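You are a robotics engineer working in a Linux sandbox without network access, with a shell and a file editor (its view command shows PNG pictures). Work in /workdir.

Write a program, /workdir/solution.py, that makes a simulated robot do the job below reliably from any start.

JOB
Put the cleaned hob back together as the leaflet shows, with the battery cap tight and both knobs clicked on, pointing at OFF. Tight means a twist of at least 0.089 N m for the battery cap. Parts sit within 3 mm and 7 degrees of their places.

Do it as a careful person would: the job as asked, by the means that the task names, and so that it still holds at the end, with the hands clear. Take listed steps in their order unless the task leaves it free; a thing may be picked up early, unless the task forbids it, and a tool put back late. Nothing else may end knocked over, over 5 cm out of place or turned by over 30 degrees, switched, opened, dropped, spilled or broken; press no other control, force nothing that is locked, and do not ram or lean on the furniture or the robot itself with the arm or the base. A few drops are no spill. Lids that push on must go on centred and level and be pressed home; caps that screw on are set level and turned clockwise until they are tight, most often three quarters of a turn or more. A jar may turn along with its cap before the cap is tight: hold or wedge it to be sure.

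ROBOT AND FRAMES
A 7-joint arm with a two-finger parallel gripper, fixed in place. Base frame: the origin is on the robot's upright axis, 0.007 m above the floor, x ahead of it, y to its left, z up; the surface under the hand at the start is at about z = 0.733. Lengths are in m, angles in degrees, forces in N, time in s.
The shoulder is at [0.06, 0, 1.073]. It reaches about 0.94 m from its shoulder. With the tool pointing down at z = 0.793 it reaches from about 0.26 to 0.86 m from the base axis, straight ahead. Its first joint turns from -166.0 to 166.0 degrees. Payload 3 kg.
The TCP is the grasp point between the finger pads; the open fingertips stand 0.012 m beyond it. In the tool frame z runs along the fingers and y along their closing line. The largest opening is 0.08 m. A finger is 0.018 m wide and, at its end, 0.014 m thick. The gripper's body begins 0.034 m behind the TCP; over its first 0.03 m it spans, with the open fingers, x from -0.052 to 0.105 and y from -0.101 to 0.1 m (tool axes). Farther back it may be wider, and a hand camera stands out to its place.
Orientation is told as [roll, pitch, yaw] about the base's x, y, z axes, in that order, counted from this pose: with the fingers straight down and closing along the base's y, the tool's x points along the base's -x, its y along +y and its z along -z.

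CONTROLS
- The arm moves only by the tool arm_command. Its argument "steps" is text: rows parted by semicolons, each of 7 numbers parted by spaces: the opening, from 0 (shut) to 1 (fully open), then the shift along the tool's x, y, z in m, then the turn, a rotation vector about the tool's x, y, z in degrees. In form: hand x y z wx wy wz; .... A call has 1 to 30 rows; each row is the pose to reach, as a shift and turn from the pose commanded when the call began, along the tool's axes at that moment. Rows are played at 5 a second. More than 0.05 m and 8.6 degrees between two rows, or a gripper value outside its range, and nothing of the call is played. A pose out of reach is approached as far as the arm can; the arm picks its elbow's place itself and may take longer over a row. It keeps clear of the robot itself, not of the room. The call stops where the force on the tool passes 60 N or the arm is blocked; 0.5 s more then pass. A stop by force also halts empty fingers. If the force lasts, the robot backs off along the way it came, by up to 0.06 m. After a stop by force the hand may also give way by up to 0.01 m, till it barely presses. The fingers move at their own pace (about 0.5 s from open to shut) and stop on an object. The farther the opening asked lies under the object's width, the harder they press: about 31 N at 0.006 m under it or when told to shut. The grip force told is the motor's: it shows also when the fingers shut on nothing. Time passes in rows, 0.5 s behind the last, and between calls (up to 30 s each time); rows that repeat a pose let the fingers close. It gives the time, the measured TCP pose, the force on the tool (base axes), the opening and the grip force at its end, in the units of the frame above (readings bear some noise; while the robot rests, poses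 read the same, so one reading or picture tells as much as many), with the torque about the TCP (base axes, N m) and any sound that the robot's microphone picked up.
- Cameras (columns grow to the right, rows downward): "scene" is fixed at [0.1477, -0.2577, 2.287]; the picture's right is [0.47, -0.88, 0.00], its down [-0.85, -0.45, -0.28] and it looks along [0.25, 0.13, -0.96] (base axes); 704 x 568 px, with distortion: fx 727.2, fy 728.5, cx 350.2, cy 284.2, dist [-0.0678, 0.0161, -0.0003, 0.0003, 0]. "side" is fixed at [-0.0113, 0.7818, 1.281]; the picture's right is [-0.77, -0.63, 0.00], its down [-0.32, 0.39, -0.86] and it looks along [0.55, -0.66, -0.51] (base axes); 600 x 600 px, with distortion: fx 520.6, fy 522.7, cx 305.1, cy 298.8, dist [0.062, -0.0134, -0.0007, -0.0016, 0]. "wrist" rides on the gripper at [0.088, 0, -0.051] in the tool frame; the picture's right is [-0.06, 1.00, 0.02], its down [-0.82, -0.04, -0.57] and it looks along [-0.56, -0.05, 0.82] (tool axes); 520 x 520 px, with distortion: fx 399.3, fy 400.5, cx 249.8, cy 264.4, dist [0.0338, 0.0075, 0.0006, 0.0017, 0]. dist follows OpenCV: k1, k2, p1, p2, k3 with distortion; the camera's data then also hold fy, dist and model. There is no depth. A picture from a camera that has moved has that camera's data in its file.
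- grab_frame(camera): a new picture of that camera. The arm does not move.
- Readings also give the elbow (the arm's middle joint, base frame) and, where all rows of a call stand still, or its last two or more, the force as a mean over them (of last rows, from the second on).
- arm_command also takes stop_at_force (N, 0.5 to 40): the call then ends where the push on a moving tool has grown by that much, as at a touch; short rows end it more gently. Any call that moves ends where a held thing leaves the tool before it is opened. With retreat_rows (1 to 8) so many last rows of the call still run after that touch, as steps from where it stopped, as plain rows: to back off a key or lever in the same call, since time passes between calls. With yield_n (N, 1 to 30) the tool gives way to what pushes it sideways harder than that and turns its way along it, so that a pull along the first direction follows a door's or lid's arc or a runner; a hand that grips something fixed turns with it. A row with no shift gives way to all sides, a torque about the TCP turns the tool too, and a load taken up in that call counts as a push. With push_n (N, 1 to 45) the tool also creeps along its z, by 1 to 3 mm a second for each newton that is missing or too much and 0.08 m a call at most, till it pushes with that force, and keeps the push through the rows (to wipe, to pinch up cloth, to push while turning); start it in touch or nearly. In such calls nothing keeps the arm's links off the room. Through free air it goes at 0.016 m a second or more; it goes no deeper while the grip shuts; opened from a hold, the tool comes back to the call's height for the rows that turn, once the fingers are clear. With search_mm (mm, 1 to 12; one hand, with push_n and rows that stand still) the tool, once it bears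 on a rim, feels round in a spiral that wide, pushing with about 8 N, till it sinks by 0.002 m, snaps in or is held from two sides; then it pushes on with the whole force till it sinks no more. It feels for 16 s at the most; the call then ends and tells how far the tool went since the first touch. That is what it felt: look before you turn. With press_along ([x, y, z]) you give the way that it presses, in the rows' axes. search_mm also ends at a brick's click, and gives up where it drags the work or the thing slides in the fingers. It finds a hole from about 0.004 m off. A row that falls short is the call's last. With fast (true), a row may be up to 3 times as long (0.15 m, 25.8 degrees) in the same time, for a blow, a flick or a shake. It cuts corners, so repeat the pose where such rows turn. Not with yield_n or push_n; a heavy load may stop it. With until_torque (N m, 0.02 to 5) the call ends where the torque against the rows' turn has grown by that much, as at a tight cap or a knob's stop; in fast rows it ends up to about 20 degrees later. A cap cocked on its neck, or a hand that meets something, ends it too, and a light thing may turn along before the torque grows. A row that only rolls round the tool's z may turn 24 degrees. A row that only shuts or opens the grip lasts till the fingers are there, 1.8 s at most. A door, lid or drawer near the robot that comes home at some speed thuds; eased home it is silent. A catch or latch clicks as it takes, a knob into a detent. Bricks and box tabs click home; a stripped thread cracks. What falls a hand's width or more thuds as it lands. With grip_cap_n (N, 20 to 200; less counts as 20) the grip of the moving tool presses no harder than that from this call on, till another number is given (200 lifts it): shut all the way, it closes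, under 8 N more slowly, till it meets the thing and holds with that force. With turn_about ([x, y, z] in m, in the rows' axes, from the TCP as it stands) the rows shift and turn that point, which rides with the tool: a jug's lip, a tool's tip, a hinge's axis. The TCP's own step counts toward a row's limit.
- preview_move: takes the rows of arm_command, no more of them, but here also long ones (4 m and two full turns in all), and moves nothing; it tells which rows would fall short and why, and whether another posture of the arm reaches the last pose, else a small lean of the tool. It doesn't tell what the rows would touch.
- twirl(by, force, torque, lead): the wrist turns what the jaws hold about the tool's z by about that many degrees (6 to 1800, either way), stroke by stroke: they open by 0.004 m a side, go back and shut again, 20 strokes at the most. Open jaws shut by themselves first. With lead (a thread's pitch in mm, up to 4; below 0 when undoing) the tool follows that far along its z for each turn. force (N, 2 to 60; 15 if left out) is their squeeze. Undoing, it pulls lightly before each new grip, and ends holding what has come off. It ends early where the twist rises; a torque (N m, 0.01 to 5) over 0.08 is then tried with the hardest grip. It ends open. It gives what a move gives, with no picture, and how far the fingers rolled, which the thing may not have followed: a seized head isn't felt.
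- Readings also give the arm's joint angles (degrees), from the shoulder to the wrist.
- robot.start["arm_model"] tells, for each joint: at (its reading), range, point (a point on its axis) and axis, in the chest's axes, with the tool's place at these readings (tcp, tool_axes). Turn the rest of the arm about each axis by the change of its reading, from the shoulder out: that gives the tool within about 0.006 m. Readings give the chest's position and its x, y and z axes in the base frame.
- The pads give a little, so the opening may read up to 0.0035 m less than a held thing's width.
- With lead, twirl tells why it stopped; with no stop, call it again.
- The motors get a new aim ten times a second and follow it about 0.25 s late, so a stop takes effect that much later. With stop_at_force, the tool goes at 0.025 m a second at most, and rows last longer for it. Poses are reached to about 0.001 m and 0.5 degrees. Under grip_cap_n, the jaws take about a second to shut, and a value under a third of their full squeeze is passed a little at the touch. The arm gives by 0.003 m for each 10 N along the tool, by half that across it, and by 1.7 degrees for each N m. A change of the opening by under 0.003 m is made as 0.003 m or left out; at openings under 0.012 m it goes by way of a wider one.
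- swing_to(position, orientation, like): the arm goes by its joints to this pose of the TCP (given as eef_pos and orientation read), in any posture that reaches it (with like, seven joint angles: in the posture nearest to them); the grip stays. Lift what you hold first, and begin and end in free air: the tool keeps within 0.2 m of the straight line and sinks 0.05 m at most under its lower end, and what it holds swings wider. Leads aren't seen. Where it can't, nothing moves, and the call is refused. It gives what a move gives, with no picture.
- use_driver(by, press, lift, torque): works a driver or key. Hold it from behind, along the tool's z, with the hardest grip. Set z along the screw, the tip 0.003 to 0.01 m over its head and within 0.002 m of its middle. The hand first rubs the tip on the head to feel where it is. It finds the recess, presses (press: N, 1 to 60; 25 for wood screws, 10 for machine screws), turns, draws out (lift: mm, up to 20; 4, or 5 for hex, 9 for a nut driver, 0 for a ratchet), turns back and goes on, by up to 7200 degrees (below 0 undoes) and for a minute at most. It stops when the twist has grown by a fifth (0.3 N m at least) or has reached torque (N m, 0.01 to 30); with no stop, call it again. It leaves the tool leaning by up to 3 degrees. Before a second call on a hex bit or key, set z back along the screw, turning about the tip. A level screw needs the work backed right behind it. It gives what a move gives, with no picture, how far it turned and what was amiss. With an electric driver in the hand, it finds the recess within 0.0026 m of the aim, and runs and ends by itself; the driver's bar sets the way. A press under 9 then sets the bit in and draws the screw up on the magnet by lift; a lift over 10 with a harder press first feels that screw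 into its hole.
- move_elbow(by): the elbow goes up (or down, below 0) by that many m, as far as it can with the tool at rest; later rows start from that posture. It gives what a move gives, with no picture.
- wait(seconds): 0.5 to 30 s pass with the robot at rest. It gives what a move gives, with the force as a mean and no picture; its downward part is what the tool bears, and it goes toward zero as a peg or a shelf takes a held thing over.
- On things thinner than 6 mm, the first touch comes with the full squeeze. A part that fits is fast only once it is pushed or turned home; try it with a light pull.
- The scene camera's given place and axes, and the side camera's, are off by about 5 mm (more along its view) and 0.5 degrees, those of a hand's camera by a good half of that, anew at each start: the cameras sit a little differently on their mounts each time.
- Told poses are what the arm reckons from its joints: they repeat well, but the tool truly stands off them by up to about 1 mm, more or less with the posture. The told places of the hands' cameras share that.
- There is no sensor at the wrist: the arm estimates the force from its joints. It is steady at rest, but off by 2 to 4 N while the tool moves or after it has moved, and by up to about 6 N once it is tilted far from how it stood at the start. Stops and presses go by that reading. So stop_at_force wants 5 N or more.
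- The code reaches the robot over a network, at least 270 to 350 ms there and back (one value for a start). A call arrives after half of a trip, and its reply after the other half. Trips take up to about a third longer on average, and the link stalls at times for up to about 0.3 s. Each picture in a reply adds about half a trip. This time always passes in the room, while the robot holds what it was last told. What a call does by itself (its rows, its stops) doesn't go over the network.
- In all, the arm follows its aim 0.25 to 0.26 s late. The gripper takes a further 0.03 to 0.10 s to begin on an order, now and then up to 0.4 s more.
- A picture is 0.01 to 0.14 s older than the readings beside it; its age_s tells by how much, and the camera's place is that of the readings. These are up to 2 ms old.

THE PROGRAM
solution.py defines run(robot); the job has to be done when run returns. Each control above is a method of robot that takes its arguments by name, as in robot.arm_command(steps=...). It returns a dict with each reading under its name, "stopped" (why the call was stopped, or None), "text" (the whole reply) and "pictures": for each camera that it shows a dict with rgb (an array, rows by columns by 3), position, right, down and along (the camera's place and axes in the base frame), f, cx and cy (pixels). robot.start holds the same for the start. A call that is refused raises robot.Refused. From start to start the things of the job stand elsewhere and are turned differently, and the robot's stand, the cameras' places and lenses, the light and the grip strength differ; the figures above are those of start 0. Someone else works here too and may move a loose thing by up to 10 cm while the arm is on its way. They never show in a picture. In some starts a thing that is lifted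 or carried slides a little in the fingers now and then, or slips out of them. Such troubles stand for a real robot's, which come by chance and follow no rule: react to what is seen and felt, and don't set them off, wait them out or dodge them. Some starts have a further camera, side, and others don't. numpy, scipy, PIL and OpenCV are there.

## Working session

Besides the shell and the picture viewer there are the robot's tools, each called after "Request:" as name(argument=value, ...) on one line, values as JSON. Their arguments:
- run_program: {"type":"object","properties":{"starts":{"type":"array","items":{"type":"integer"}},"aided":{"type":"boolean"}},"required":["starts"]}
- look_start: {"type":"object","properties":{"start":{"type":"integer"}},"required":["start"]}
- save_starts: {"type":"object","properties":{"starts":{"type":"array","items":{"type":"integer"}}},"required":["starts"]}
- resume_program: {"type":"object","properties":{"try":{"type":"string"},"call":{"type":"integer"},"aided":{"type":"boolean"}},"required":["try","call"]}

Start 0 reads:
t: 0.0
eef_pos: [0.497, -0.0623, 1.0815]
orientation: [0.1, -0.1, 0.0]
contact_force: [0.0, 0.0, 0.0]
moment: [0.0, 0.0, 0.0]
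opening: 0.0801
grasp_force: 0.0
joint angles: [-6.7, -18.8, -1.3, 137.2, -0.4, 61.5, -7.8]
elbow: [0.0359, 0.001, 1.3991]
chest position: [0.0001, 0.0002, 1.0729]
chest axes: [[1.0, -0.0001, 0.0], [0.0001, 1.0, 0.0], [0.0, 0.0, 1.0]]
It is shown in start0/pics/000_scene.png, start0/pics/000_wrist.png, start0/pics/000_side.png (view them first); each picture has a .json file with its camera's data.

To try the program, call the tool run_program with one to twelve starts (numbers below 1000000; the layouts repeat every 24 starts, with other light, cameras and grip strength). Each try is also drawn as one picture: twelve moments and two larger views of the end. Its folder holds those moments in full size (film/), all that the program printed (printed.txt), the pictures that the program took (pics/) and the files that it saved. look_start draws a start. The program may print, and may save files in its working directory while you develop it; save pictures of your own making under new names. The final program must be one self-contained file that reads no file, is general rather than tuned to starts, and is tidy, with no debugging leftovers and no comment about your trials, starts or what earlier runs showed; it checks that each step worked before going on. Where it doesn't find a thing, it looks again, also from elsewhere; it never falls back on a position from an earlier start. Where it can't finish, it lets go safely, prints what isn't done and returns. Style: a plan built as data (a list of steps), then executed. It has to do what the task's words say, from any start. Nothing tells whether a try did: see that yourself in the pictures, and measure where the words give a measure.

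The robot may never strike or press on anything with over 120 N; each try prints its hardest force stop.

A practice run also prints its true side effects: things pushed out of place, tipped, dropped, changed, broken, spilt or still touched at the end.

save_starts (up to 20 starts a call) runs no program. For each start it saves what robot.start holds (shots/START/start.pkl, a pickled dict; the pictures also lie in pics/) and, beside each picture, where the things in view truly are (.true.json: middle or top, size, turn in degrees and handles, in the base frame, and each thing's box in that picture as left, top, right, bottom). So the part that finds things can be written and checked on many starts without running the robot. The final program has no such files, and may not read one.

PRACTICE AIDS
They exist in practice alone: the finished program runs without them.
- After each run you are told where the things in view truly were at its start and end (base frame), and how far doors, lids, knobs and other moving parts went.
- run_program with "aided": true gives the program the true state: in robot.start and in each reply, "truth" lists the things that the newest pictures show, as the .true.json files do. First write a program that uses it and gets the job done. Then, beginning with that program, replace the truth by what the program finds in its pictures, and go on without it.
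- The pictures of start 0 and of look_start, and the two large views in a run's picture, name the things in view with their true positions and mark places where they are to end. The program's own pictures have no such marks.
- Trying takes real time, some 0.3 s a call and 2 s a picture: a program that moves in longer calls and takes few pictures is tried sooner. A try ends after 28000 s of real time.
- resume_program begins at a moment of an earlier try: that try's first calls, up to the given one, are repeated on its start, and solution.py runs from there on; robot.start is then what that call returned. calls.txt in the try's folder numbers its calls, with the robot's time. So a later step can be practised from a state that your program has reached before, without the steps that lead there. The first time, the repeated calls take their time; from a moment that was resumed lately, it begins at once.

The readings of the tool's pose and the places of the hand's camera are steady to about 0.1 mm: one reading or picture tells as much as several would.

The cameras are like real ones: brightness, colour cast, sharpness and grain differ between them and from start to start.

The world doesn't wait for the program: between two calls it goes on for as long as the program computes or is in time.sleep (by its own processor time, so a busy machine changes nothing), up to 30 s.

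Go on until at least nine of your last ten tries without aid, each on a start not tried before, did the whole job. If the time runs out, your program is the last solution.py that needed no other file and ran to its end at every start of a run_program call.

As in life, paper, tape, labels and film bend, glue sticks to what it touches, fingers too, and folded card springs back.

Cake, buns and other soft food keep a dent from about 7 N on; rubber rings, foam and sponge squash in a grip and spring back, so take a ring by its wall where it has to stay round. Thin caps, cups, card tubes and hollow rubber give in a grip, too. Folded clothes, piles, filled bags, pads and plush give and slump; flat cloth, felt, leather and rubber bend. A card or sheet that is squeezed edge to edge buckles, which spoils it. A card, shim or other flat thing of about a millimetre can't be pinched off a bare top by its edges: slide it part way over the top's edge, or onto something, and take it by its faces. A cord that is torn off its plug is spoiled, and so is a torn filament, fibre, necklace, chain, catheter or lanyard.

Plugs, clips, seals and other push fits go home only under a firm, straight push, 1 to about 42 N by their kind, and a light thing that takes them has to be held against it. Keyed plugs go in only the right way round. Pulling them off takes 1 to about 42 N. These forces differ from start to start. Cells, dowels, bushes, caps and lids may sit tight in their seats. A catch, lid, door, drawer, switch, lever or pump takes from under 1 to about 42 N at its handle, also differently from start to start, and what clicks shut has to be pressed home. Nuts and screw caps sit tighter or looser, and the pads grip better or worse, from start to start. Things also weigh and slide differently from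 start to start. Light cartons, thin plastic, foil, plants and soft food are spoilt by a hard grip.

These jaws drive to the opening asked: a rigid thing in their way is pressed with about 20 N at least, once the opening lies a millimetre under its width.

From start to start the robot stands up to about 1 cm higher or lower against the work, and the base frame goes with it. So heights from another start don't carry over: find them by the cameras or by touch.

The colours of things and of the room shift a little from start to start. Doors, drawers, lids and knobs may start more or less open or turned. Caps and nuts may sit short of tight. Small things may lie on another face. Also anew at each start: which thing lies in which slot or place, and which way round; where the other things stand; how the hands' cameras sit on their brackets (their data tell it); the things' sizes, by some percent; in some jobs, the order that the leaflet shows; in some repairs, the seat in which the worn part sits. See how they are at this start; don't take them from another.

```bash
cd /workdir; ls -laR . | head -50; cat start0/pics/*.json; nproc; free -g; python3 -c "import cv2, scipy, numpy; print(cv2.__version__, scipy.__version__, numpy.__version__)"
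```

```text
.:
total 16
drwxr-xr-x  4 agent agent 4096 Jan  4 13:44 .
drwxr-xr-x 22 root  root  4096 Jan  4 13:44 ..
drwxr-xr-x  2 agent agent 4096 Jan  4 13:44 pics
drwxr-xr-x  3 agent agent 4096 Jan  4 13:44 start0

./pics:
total 8
drwxr-xr-x 2 agent agent 4096 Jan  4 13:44 .
drwxr-xr-x 4 agent agent 4096 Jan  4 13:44 ..

./start0:
total 12
drwxr-xr-x 3 agent agent 4096 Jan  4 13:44 .
drwxr-xr-x 4 agent agent 4096 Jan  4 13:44 ..
drwxr-xr-x 2 agent agent 4096 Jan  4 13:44 pics

./start0/pics:
total 1568
drwxr-xr-x 2 agent agent   4096 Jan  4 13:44 .
drwxr-xr-x 3 agent agent   4096 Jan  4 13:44 ..
-rw-r--r-- 1 agent agent    276 Jan  1  1970 000_scene.json
-rw-r--r-- 1 agent agent 578968 Jan  1  1970 000_scene.png
-rw-r--r-- 1 agent agent    278 Jan  1  1970 000_side.json
-rw-r--r-- 1 agent agent 584904 Jan  1  1970 000_side.png
-rw-r--r-- 1 agent agent    274 Jan  1  1970 000_wrist.json
-rw-r--r-- 1 agent agent 416478 Jan  1  1970 000_wrist.png
{"position": [0.1477, -0.2577, 2.287], "right": [0.466, -0.8848, 0.0], "down": [-0.8483, -0.4467, -0.2843], "along": [0.2516, 0.1325, -0.9587], "f": 727.2, "cx": 350.2, "cy": 284.2, "fy": 728.5, "dist": [-0.0678, 0.0161, -0.0003, 0.0003, 0], "model": "radial", "age_s": 0.099}{"position": [-0.0113, 0.7818, 1.281], "right": [-0.7727, -0.6348, 0.0], "down": [-0.3236, 0.3939, -0.8603], "along": [0.5461, -0.6647, -0.5098], "f": 520.6, "cx": 305.1, "cy": 298.8, "fy": 522.7, "dist": [0.062, -0.0134, -0.0007, -0.0016, 0], "model": "radial", "age_s": 0.074}{"position": [0.4089, -0.0614, 1.1323], "right": [0.0629, 0.9978, -0.0175], "down": [0.823, -0.042, 0.5665], "along": [0.5645, -0.05, -0.8239], "f": 399.3, "cx": 249.8, "cy": 264.4, "fy": 400.5, "dist": [0.0338, 0.0075, 0.0006, 0.0017, 0], "model": "radial", "age_s": 0.081}2
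               total        used        free      shared  buff/cache   available
Mem:               3           0           3           0           0           3
Swap:              0           0           0
4.12.0 1.16.1 2.3.5
```

View /workdir/start0/pics/000_scene.png

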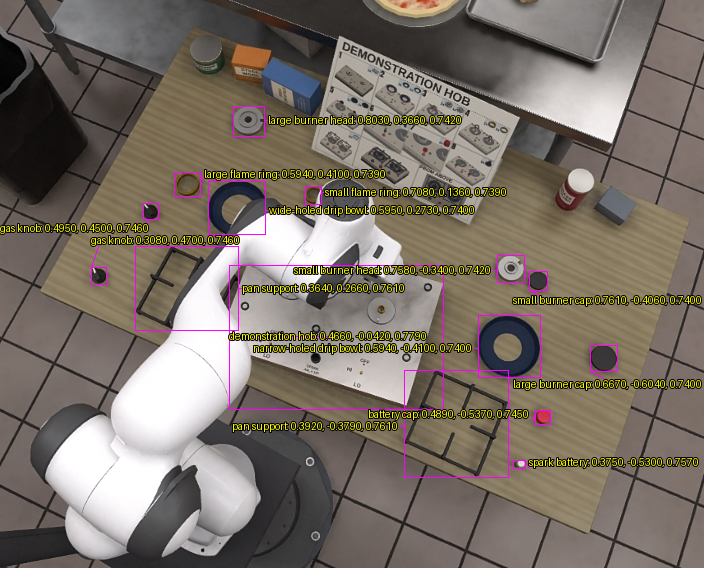

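View /workdir/start0/pics/000_wrist.png

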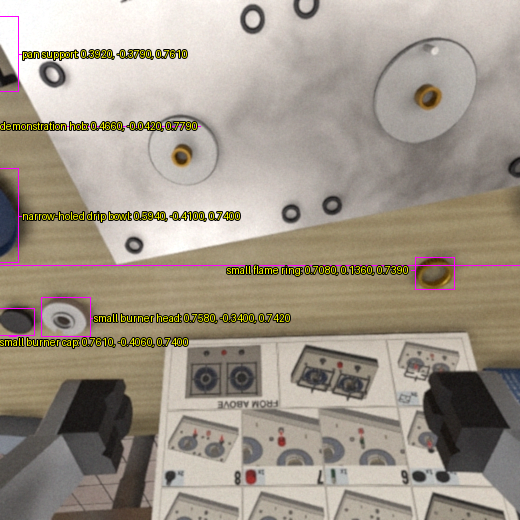

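View /workdir/start0/pics/000_side.png

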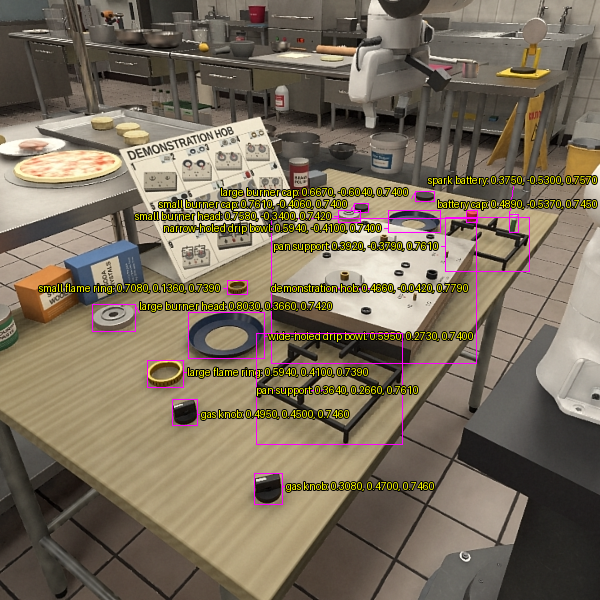

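Request:
save_starts(starts=[0,1,2,3,4,5,6,7,8,9,10,11])

```text
shots/0: start.pkl, pics/000_scene.true.json, pics/000_wrist.true.json, pics/000_side.true.json
shots/1: start.pkl, pics/000_scene.true.json, pics/000_wrist.true.json, pics/000_side.true.json
shots/2: start.pkl, pics/000_scene.true.json, pics/000_wrist.true.json, pics/000_side.true.json
shots/3: start.pkl, pics/000_scene.true.json, pics/000_wrist.true.json, pics/000_side.true.json
shots/4: start.pkl, pics/000_scene.true.json, pics/000_wrist.true.json, pics/000_side.true.json
shots/5: start.pkl, pics/000_scene.true.json, pics/000_wrist.true.json, pics/000_side.true.json
shots/6: start.pkl, pics/000_scene.true.json, pics/000_wrist.true.json, pics/000_side.true.json
shots/7: start.pkl, pics/000_scene.true.json, pics/000_wrist.true.json, pics/000_side.true.json
shots/8: start.pkl, pics/000_scene.true.json, pics/000_wrist.true.json, pics/000_side.true.json
shots/9: start.pkl, pics/000_scene.true.json, pics/000_wrist.true.json, pics/000_side.true.json
shots/10: start.pkl, pics/000_scene.true.json, pics/000_wrist.true.json, pics/000_side.true.json
shots/11: start.pkl, pics/000_scene.true.json, pics/000_wrist.true.json, pics/000_side.true.json
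```

Request:
save_starts(starts=[12,13,14,15,16,17,18,19,20,21,22,23])

```text
shots/12: start.pkl, pics/000_scene.true.json, pics/000_wrist.true.json, pics/000_side.true.json
shots/13: start.pkl, pics/000_scene.true.json, pics/000_wrist.true.json, pics/000_side.true.json
shots/14: start.pkl, pics/000_scene.true.json, pics/000_wrist.true.json, pics/000_side.true.json
shots/15: start.pkl, pics/000_scene.true.json, pics/000_wrist.true.json, pics/000_side.true.json
shots/16: start.pkl, pics/000_scene.true.json, pics/000_wrist.true.json, pics/000_side.true.json
shots/17: start.pkl, pics/000_scene.true.json, pics/000_wrist.true.json, pics/000_side.true.json
shots/18: start.pkl, pics/000_scene.true.json, pics/000_wrist.true.json, pics/000_side.true.json
shots/19: start.pkl, pics/000_scene.true.json, pics/000_wrist.true.json, pics/000_side.true.json
shots/20: start.pkl, pics/000_scene.true.json, pics/000_wrist.true.json, pics/000_side.true.json
shots/21: start.pkl, pics/000_scene.true.json, pics/000_wrist.true.json, pics/000_side.true.json
shots/22: start.pkl, pics/000_scene.true.json, pics/000_wrist.true.json, pics/000_side.true.json
shots/23: start.pkl, pics/000_scene.true.json, pics/000_wrist.true.json, pics/000_side.true.json
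```

```bash
cd /workdir; ls shots/0 shots/0/pics; cat shots/0/pics/000_scene.true.json; python3 -c "
import pickle
d=pickle.load(open('shots/0/start.pkl','rb'))
for k,v in d.items():
    if k!='pictures': print(k, v)
for k,v in d['pictures'].items(): print(k, {a:(b if a!='rgb' else b.shape) for a,b in v.items()})
"
```

```text
shots/0:
pics
start.pkl

shots/0/pics:
000_scene.json
000_scene.png
000_scene.true.json
000_side.json
000_side.png
000_side.true.json
000_wrist.json
000_wrist.png
000_wrist.true.json
{"time_s": 0.0, "things": [{"name": "demonstration hob", "centre": [0.466, -0.042, 0.779], "size": [0.415, 0.273, 0.091], "yaw": -80.0, "tilt": 0, "foot_top_z": [0.733, 0.825], "box": [229, 265, 443, 409]}, {"name": "wide-holed drip bowl", "centre": [0.595, 0.273, 0.74], "size": [0.136, 0.132, 0.013], "yaw": -55.0, "tilt": 0, "foot_top_z": [0.733, 0.746], "box": [208, 181, 265, 234]}, {"name": "large burner head", "centre": [0.803, 0.366, 0.742], "size": [0.072, 0.072, 0.018], "yaw": 24.0, "tilt": 0, "foot_top_z": [0.733, 0.751], "box": [233, 106, 264, 136]}, {"name": "large flame ring", "centre": [0.594, 0.41, 0.739], "size": [0.056, 0.056, 0.011], "yaw": 96.0, "tilt": 0, "foot_top_z": [0.733, 0.745], "box": [174, 172, 200, 196]}, {"name": "large burner cap", "centre": [0.667, -0.604, 0.74], "size": [0.057, 0.057, 0.014], "yaw": 71.0, "tilt": 0, "foot_top_z": [0.733, 0.747], "box": [590, 345, 617, 371]}, {"name": "pan support", "centre": [0.364, 0.266, 0.761], "size": [0.167, 0.167, 0.056], "yaw": -87.0, "tilt": 0, "foot_top_z": [0.733, 0.789], "box": [135, 246, 238, 330]}, {"name": "narrow-holed drip bowl", "centre": [0.594, -0.41, 0.74], "size": [0.136, 0.132, 0.013], "yaw": -70.0, "tilt": 0, "foot_top_z": [0.733, 0.746], "box": [478, 315, 540, 377]}, {"name": "small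 burner head", "centre": [0.758, -0.34, 0.742], "size": [0.057, 0.057, 0.018], "yaw": 58.0, "tilt": 0, "foot_top_z": [0.733, 0.751], "box": [497, 255, 524, 282]}, {"name": "small flame ring", "centre": [0.708, 0.136, 0.739], "size": [0.041, 0.041, 0.011], "yaw": 131.0, "tilt": 0, "foot_top_z": [0.733, 0.745], "box": [305, 186, 321, 204]}, {"name": "small burner cap", "centre": [0.761, -0.406, 0.74], "size": [0.041, 0.041, 0.014], "yaw": -43.0, "tilt": 0, "foot_top_z": [0.733, 0.747], "box": [529, 271, 547, 290]}, {"name": "pan support", "centre": [0.392, -0.379, 0.761], "size": [0.167, 0.167, 0.056], "yaw": -87.0, "tilt": 0, "foot_top_z": [0.733, 0.789], "box": [404, 370, 508, 477]}, {"name": "spark battery", "centre": [0.375, -0.53, 0.757], "size": [0.013, 0.013, 0.047], "yaw": 95.0, "tilt": 0, "foot_top_z": [0.733, 0.781], "box": [513, 460, 525, 468]}, {"name": "gas knob", "centre": [0.308, 0.47, 0.746], "size": [0.034, 0.034, 0.024], "yaw": -35.0, "tilt": 0, "foot_top_z": [0.733, 0.758], "box": [91, 267, 106, 284]}, {"name": "gas knob", "centre": [0.495, 0.45, 0.746], "size": [0.034, 0.034, 0.024], "yaw": -23.0, "tilt": 0, "foot_top_z": [0.733, 0.758], "box": [143, 203, 158, 219]}, {"name": "battery cap", "centre": [0.489, -0.537, 0.745], "size": [0.028, 0.028, 0.023], "yaw": 7.0, "tilt": 0, "foot_top_z": [0.733, 0.756], "box": [535, 410, 550, 424]}]}stopped None
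text t: 0.0
eef_pos: [0.497, -0.0623, 1.0815]
orientation: [0.1, -0.1, 0.0]
contact_force: [0.0, 0.0, 0.0]
moment: [0.0, 0.0, 0.0]
opening: 0.0801
grasp_force: 0.0
joint angles: [-6.7, -18.8, -1.3, 137.2, -0.4, 61.5, -7.8]
elbow: [0.0359, 0.001, 1.3991]
chest position: [0.0001, 0.0002, 1.0729]
chest axes: [[1.0, -0.0001, 0.0], [0.0001, 1.0, 0.0], [0.0, 0.0, 1.0]]
t 0.0
eef_pos [0.497, -0.0623, 1.0815]
orientation [0.1, -0.1, 0.0]
contact_force [0.0, 0.0, 0.0]
moment [0.0, 0.0, 0.0]
opening 0.0801
grasp_force 0.0
joint angles [-6.7, -18.8, -1.3, 137.2, -0.4, 61.5, -7.8]
elbow [0.0359, 0.001, 1.3991]
chest position [0.0001, 0.0002, 1.0729]
chest axes [[1.0, -0.0001, 0.0], [0.0001, 1.0, 0.0], [0.0, 0.0, 1.0]]
arm_model {'at': [-6.73, -18.82, -1.3, 137.23, -0.39, 61.54, -7.82], 'range': [[-164.0, 164.0], [-99.0, 99.0], [-164.0, 164.0], [6.0, 174.0], [-164.0, 164.0], [-33.0, 179.0], [-209.0, 119.0]], 'point': [[0.06, 0.0, 0.0], [0.06, 0.0, 0.0], [-0.0412, 0.012, 0.2991], [0.0361, 0.0009, 0.3257], [0.4096, -0.0505, 0.2155], [0.4096, -0.0505, 0.2155], [0.4968, -0.0622, 0.1086]], 'axis': [[0.0, 0.0, 1.0], [0.1173, 0.9931, 0.0], [-0.3203, 0.0378, 0.9466], [0.1385, 0.9903, 0.0073], [0.8715, -0.1184, -0.4759], [0.1353, 0.9908, 0.0013], [0.001, 0.0012, -1.0]], 'slides': [False, False, False, False, False, False, False], 'tcp': [0.4969, -0.0621, 0.0086], 'tool_axes': [[-1.0, -0.0008, -0.001], [-0.0008, 1.0, 0.0012], [0.001, 0.0012, -1.0]]}
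scene {'position': array([ 0.1477, -0.2577,  2.287 ]), 'right': array([ 0.466 , -0.8848,  0.    ]), 'down': array([-0.8483, -0.4467, -0.2843]), 'along': array([ 0.2516,  0.1325, -0.9587]), 'f': 727.2, 'cx': 350.2, 'cy': 284.2, 'fy': 728.5, 'dist': array([-0.0678,  0.0161, -0.0003,  0.0003,  0.    ]), 'model': 'radial', 'age_s': 0.099, 'rgb': (568, 704, 3)}
wrist {'position': array([ 0.4089, -0.0614,  1.1323]), 'right': array([ 0.0629,  0.9978, -0.0175]), 'down': array([ 0.823 , -0.042 ,  0.5665]), 'along': array([ 0.5645, -0.05  , -0.8239]), 'f': 399.3, 'cx': 249.8, 'cy': 264.4, 'fy': 400.5, 'dist': array([0.0338, 0.0075, 0.0006, 0.0017, 0.    ]), 'model': 'radial', 'age_s': 0.081, 'rgb': (520, 520, 3)}
side {'position': array([-0.0113,  0.7818,  1.281 ]), 'right': array([-0.7727, -0.6348,  0.    ]), 'down': array([-0.3236,  0.3939, -0.8603]), 'along': array([ 0.5461, -0.6647, -0.5098]), 'f': 520.6, 'cx': 305.1, 'cy': 298.8, 'fy': 522.7, 'dist': array([ 0.062 , -0.0134, -0.0007, -0.0016,  0.    ]), 'model': 'radial', 'age_s': 0.074, 'rgb': (600, 600, 3)}
```

```bash
cd /workdir; mkdir -p v; python3 -c "
import cv2, numpy as np
for k in range(4):
    ims=[cv2.imread(f'shots/{i}/pics/000_scene.png') for i in range(6*k,6*k+6)]
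    print([i.shape for i in ims])
    ims=[cv2.resize(i,(704,568)) for i in ims]
    cv2.imwrite(f'v/sc{k}.png',np.vstack([np.hstack(ims[:3]),np.hstack(ims[3:])]))
im=cv2.imread('shots/0/pics/000_scene.png')[20:240,290:530]
cv2.imwrite('v/leaf.png',cv2.resize(im,None,fx=5,fy=5,interpolation=cv2.INTER_CUBIC))
"; ls shots/*/pics/000_side.png | wc -l
```

```text
[(568, 704, 3), (568, 704, 3), (568, 704, 3), (568, 704, 3), (568, 704, 3), (568, 704, 3)]
[(568, 704, 3), (568, 704, 3), (568, 704, 3), (568, 704, 3), (568, 704, 3), (568, 704, 3)]
[(568, 704, 3), (568, 704, 3), (568, 704, 3), (568, 704, 3), (568, 704, 3), (568, 704, 3)]
[(568, 704, 3), (568, 704, 3), (568, 704, 3), (568, 704, 3), (568, 704, 3), (568, 704, 3)]
24
```

View /workdir/v/sc0.png

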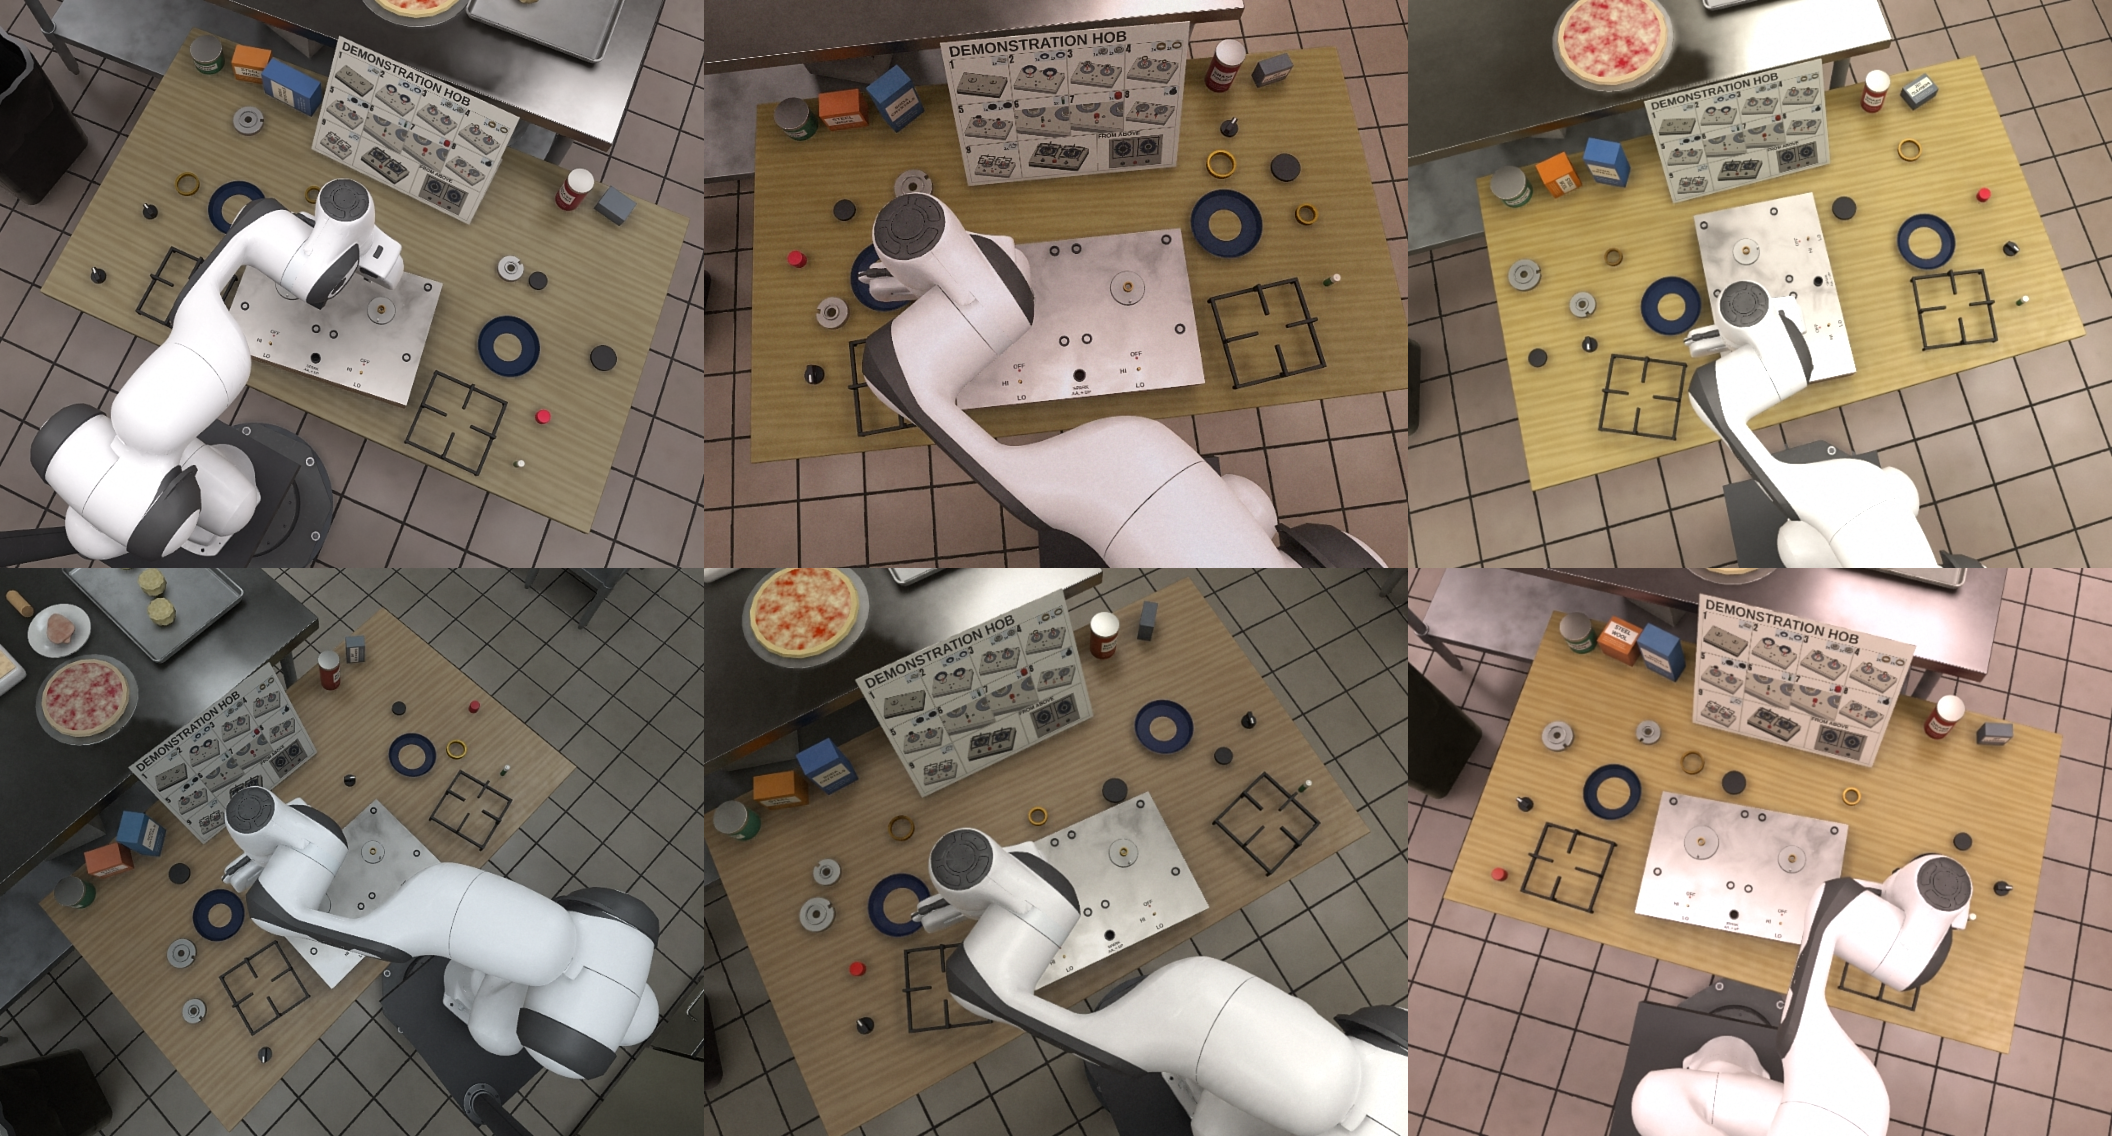

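View /workdir/v/leaf.png

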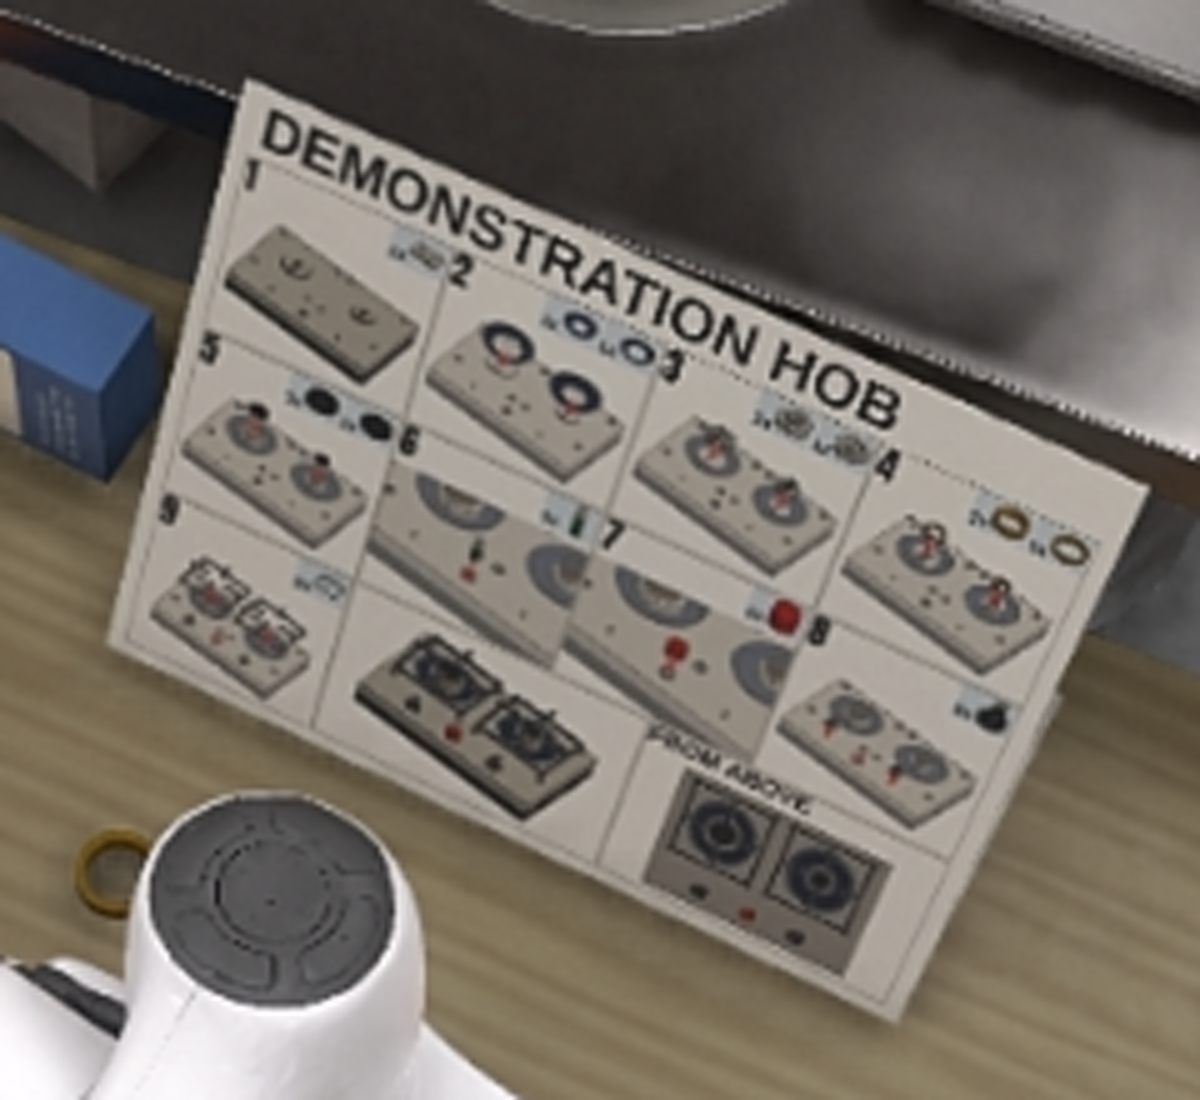

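```bash
cd /workdir; cat > tab.py <<'E'
import json,pickle,numpy as np,collections
S=collections.defaultdict(list)
for i in range(24):
    d=pickle.load(open(f'shots/{i}/start.pkl','rb'))
    th={}
    for c in d['pictures']:
        for t in json.load(open(f'shots/{i}/pics/000_{c}.true.json'))['things']:
            th[(t['name'],tuple(t['centre']))]=t
    h=[t for t in th.values() if 'hob' in t['name']][0]
    w=d['pictures']['wrist']
    print(i,len(th),list(d['pictures']),d['eef_pos'],d['orientation'],h['centre'],h['size'],h['yaw'],h['foot_top_z'],d['chest position'], d['pictures']['scene']['position'],d['pictures']['scene']['f'],w['f'])
    for t in th.values(): S[t['name']].append(t['centre']+t['size']+[t['tilt'],np.hypot(t['centre'][0],t['centre'][1])])
np.set_printoptions(precision=3,suppress=True,linewidth=200)
for k,v in S.items():
    v=np.array(v);print(k,len(v));print('  ',v.min(0));print('  ',v.max(0))
E
python3 tab.py
```

```text
0 15 ['scene', 'wrist', 'side'] [0.497, -0.0623, 1.0815] [0.1, -0.1, 0.0] [0.466, -0.042, 0.779] [0.415, 0.273, 0.091] -80.0 [0.733, 0.825] [0.0001, 0.0002, 1.0729] [ 0.1477 -0.2577  2.287 ] 727.2 399.3
1 15 ['scene', 'wrist', 'side'] [0.4283, 0.2879, 1.1218] [0.1, -0.1, -0.2] [0.436, 0.126, 0.793] [0.449, 0.296, 0.099] -88.0 [0.743, 0.842] [0.0, -0.0002, 1.0727] [0.2403 0.1586 1.9414] 615.2 357.4
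2 15 ['scene', 'wrist', 'side'] [0.3974, 0.1014, 1.1006] [0.0, 0.0, 0.0] [0.547, 0.02, 0.787] [0.424, 0.28, 0.094] -1.0 [0.74, 0.834] [-0.0002, 0.0001, 1.0729] [0.1782 0.1261 2.3321] 711.1 333.9
3 16 ['scene', 'wrist', 'side'] [0.5144, 0.1973, 1.0831] [0.0, 0.0, 0.0] [0.415, 0.095, 0.794] [0.409, 0.269, 0.09] -85.0 [0.749, 0.839] [-0.0, 0.0, 1.0729] [0.2598 0.2135 1.9576] 464.3 355.7
4 15 ['scene', 'wrist', 'side'] [0.4469, 0.2581, 1.0731] [0.0, 0.0, 0.0] [0.45, 0.089, 0.776] [0.413, 0.272, 0.091] -88.0 [0.731, 0.822] [0.0001, 0.0002, 1.073] [0.2682 0.2161 1.961 ] 585.9 382.4
5 15 ['scene', 'wrist', 'side'] [0.4289, -0.2271, 1.0498] [0.0, 0.0, 0.0] [0.485, 0.046, 0.792] [0.416, 0.274, 0.092] -90.0 [0.746, 0.838] [0.0001, -0.0, 1.0731] [ 0.2868 -0.0221  2.0077] 564.0 324.5
6 15 ['scene', 'wrist', 'side'] [0.3876, 0.3489, 1.0199] [0.0, 0.0, 0.1] [0.407, 0.091, 0.782] [0.426, 0.281, 0.094] -84.0 [0.735, 0.829] [-0.0, -0.0002, 1.0731] [0.1853 0.354  1.883 ] 532.7 329.9
7 15 ['scene', 'wrist', 'side'] [0.4341, -0.0925, 1.049] [0.0, 0.1, 0.0] [0.431, 0.036, 0.784] [0.411, 0.271, 0.091] -89.0 [0.739, 0.83] [-0.0001, -0.0002, 1.0728] [0.1105 0.1036 2.258 ] 769.6 383.4
8 15 ['scene', 'wrist', 'side'] [0.3355, -0.3504, 1.0857] [0.0, 0.0, 0.0] [0.45, -0.033, 0.778] [0.428, 0.282, 0.094] -101.0 [0.731, 0.825] [0.0002, -0.0003, 1.0729] [ 0.7749 -0.0345  1.9735] 534.0 350.4
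9 15 ['scene', 'wrist', 'side'] [0.326, -0.1956, 1.1214] [-0.2, 0.2, 0.1] [0.421, -0.035, 0.792] [0.437, 0.288, 0.096] -104.0 [0.744, 0.84] [-0.0002, 0.0, 1.073] [ 0.2759 -0.2771  1.9352] 470.5 368.9
10 15 ['scene', 'wrist', 'side'] [0.3972, -0.2782, 1.0356] [0.0, 0.1, 0.0] [0.467, -0.057, 0.792] [0.44, 0.29, 0.097] -92.0 [0.744, 0.84] [0.0, 0.0001, 1.073] [ 0.4746 -0.1748  2.03  ] 569.7 392.7
11 15 ['scene', 'wrist', 'side'] [0.4431, -0.0046, 1.1276] [0.0, 0.0, 0.0] [0.438, 0.101, 0.798] [0.442, 0.291, 0.097] -91.0 [0.749, 0.847] [0.0, 0.0, 1.073] [0.2265 0.3538 1.9537] 437.1 372.2
12 15 ['scene', 'wrist', 'side'] [0.3926, 0.3597, 1.0228] [0.0, 0.0, 0.0] [0.464, 0.075, 0.796] [0.422, 0.278, 0.093] -103.0 [0.749, 0.842] [-0.0002, 0.0001, 1.0731] [0.2838 0.322  1.9493] 504.8 335.2
13 15 ['scene', 'wrist', 'side'] [0.5327, 0.0138, 1.0857] [0.0, 0.0, 0.1] [0.529, 0.058, 0.791] [0.437, 0.288, 0.096] -94.0 [0.743, 0.839] [-0.0001, -0.0001, 1.0731] [0.7698 0.1696 1.9717] 540.1 337.1
14 15 ['scene', 'wrist', 'side'] [0.3354, -0.3503, 1.0484] [0.0, -0.1, 0.0] [0.416, -0.046, 0.794] [0.43, 0.284, 0.095] -97.0 [0.747, 0.841] [-0.0, -0.0, 1.0731] [0.278  0.1111 1.9772] 585.1 393.7
15 15 ['scene', 'wrist', 'side'] [0.4228, -0.0185, 1.01] [0.0, 0.0, 0.0] [0.478, 0.063, 0.78] [0.422, 0.278, 0.093] -75.0 [0.733, 0.827] [0.0001, 0.0001, 1.073] [0.2797 0.0073 2.0044] 571.1 363.6
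16 15 ['scene', 'wrist', 'side'] [0.4416, -0.0825, 1.0859] [0.0, 0.0, 0.0] [0.488, 0.022, 0.793] [0.423, 0.279, 0.093] -100.0 [0.746, 0.839] [0.0001, -0.0, 1.0731] [0.3392 0.0126 1.9854] 567.8 387.4
17 15 ['scene', 'wrist', 'side'] [0.3566, -0.2398, 1.0355] [0.0, 0.0, 0.1] [0.437, -0.031, 0.788] [0.415, 0.274, 0.092] -103.0 [0.743, 0.834] [0.0001, 0.0002, 1.073] [ 0.1879 -0.1651  1.949 ] 599.4 412.4
18 15 ['scene', 'wrist', 'side'] [0.3965, 0.1717, 1.0573] [0.0, 0.0, 0.0] [0.434, 0.137, 0.779] [0.429, 0.283, 0.095] -85.0 [0.732, 0.826] [-0.0001, 0.0, 1.073] [0.0888 0.4144 2.2444] 641.2 351.6
19 16 ['scene', 'wrist', 'side'] [0.3343, 0.4491, 1.0591] [0.0, 0.0, 0.0] [0.342, 0.323, 0.783] [0.419, 0.276, 0.092] -47.0 [0.737, 0.829] [0.0001, 0.0, 1.0729] [0.2133 0.2298 1.9453] 635.6 334.2
20 15 ['scene', 'wrist', 'side'] [0.3271, -0.2466, 1.0917] [0.0, 0.0, 0.0] [0.473, -0.157, 0.788] [0.43, 0.284, 0.095] -13.0 [0.74, 0.835] [-0.0, 0.0001, 1.073] [ 0.2461 -0.0357  1.971 ] 566.4 336.2
21 15 ['scene', 'wrist', 'side'] [0.0312, 0.3826, 1.041] [0.0, 0.0, -0.1] [0.43, 0.327, 0.79] [0.43, 0.284, 0.095] -62.0 [0.743, 0.838] [-0.0001, -0.0001, 1.0732] [0.092  0.1433 2.2846] 688.1 332.7
22 15 ['scene', 'wrist', 'side'] [0.4832, -0.226, 1.0832] [0.0, 0.0, 0.0] [0.446, -0.011, 0.793] [0.443, 0.292, 0.098] -85.0 [0.745, 0.842] [0.0003, 0.0, 1.0731] [ 0.092  -0.0573  1.9458] 556.4 388.7
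23 15 ['scene', 'wrist', 'side'] [0.4532, 0.2654, 1.0718] [0.0, 0.0, 0.0] [0.444, -0.015, 0.795] [0.437, 0.288, 0.096] -84.0 [0.747, 0.843] [0.0001, -0.0, 1.0728] [ 0.0526 -0.0454  2.28  ] 718.5 348.3
demonstration hob 24
   [ 0.342 -0.157  0.776  0.409  0.269  0.09   0.     0.417]
   [0.547 0.327 0.798 0.449 0.296 0.099 0.    0.547]
wide-holed drip bowl 24
   [ 0.4   -0.473  0.738  0.134  0.13   0.013  0.     0.633]
   [0.788 0.798 0.757 0.147 0.143 0.014 0.    0.893]
large burner head 24
   [ 0.361 -0.555  0.74   0.071  0.071  0.018  0.     0.655]
   [0.803 0.773 0.759 0.078 0.078 0.019 0.    0.922]
large flame ring 24
   [ 0.506 -0.437  0.737  0.055  0.055  0.011  0.     0.676]
   [0.887 0.629 0.756 0.06  0.06  0.012 0.    0.924]
large burner cap 24
   [ 0.248 -0.604  0.738  0.056  0.056  0.014  0.     0.642]
   [0.929 0.717 0.757 0.061 0.061 0.015 0.    0.935]
pan support 48
   [ 0.07  -0.434  0.759  0.164  0.164  0.055  0.     0.437]
   [0.598 0.551 0.779 0.181 0.181 0.06  0.    0.638]
narrow-holed drip bowl 24
   [ 0.309 -0.518  0.738  0.134  0.13   0.013  0.     0.629]
   [0.821 0.642 0.757 0.147 0.143 0.014 0.    0.88 ]
small burner head 24
   [ 0.307 -0.567  0.74   0.056  0.056  0.018  0.     0.589]
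   [0.906 0.599 0.759 0.062 0.062 0.019 0.    0.918]
small flame ring 24
   [ 0.464 -0.58   0.737  0.04   0.04   0.011  0.     0.648]
   [0.747 0.603 0.756 0.044 0.044 0.012 0.    0.897]
small burner cap 24
   [ 0.183 -0.639  0.738  0.041  0.041  0.014  0.     0.486]
   [0.831 0.781 0.757 0.045 0.045 0.015 0.    0.918]
spark battery 24
   [ 0.261 -0.607  0.755  0.013  0.013  0.047  0.     0.514]
   [ 0.778 -0.143  0.775  0.014  0.014  0.051  0.     0.793]
gas knob 48
   [ 0.08  -0.63   0.743  0.033  0.033  0.024  0.     0.518]
   [0.91  0.715 0.763 0.037 0.037 0.027 0.    0.946]
battery cap 24
   [-0.03  -0.586  0.742  0.028  0.028  0.022  0.     0.611]
   [0.859 0.673 0.762 0.031 0.031 0.024 0.    0.924]
hob leaflet 2
   [0.668 0.137 0.862 0.397 0.182 0.251 0.    0.887]
   [0.876 0.604 0.877 0.404 0.185 0.255 0.    0.901]
```

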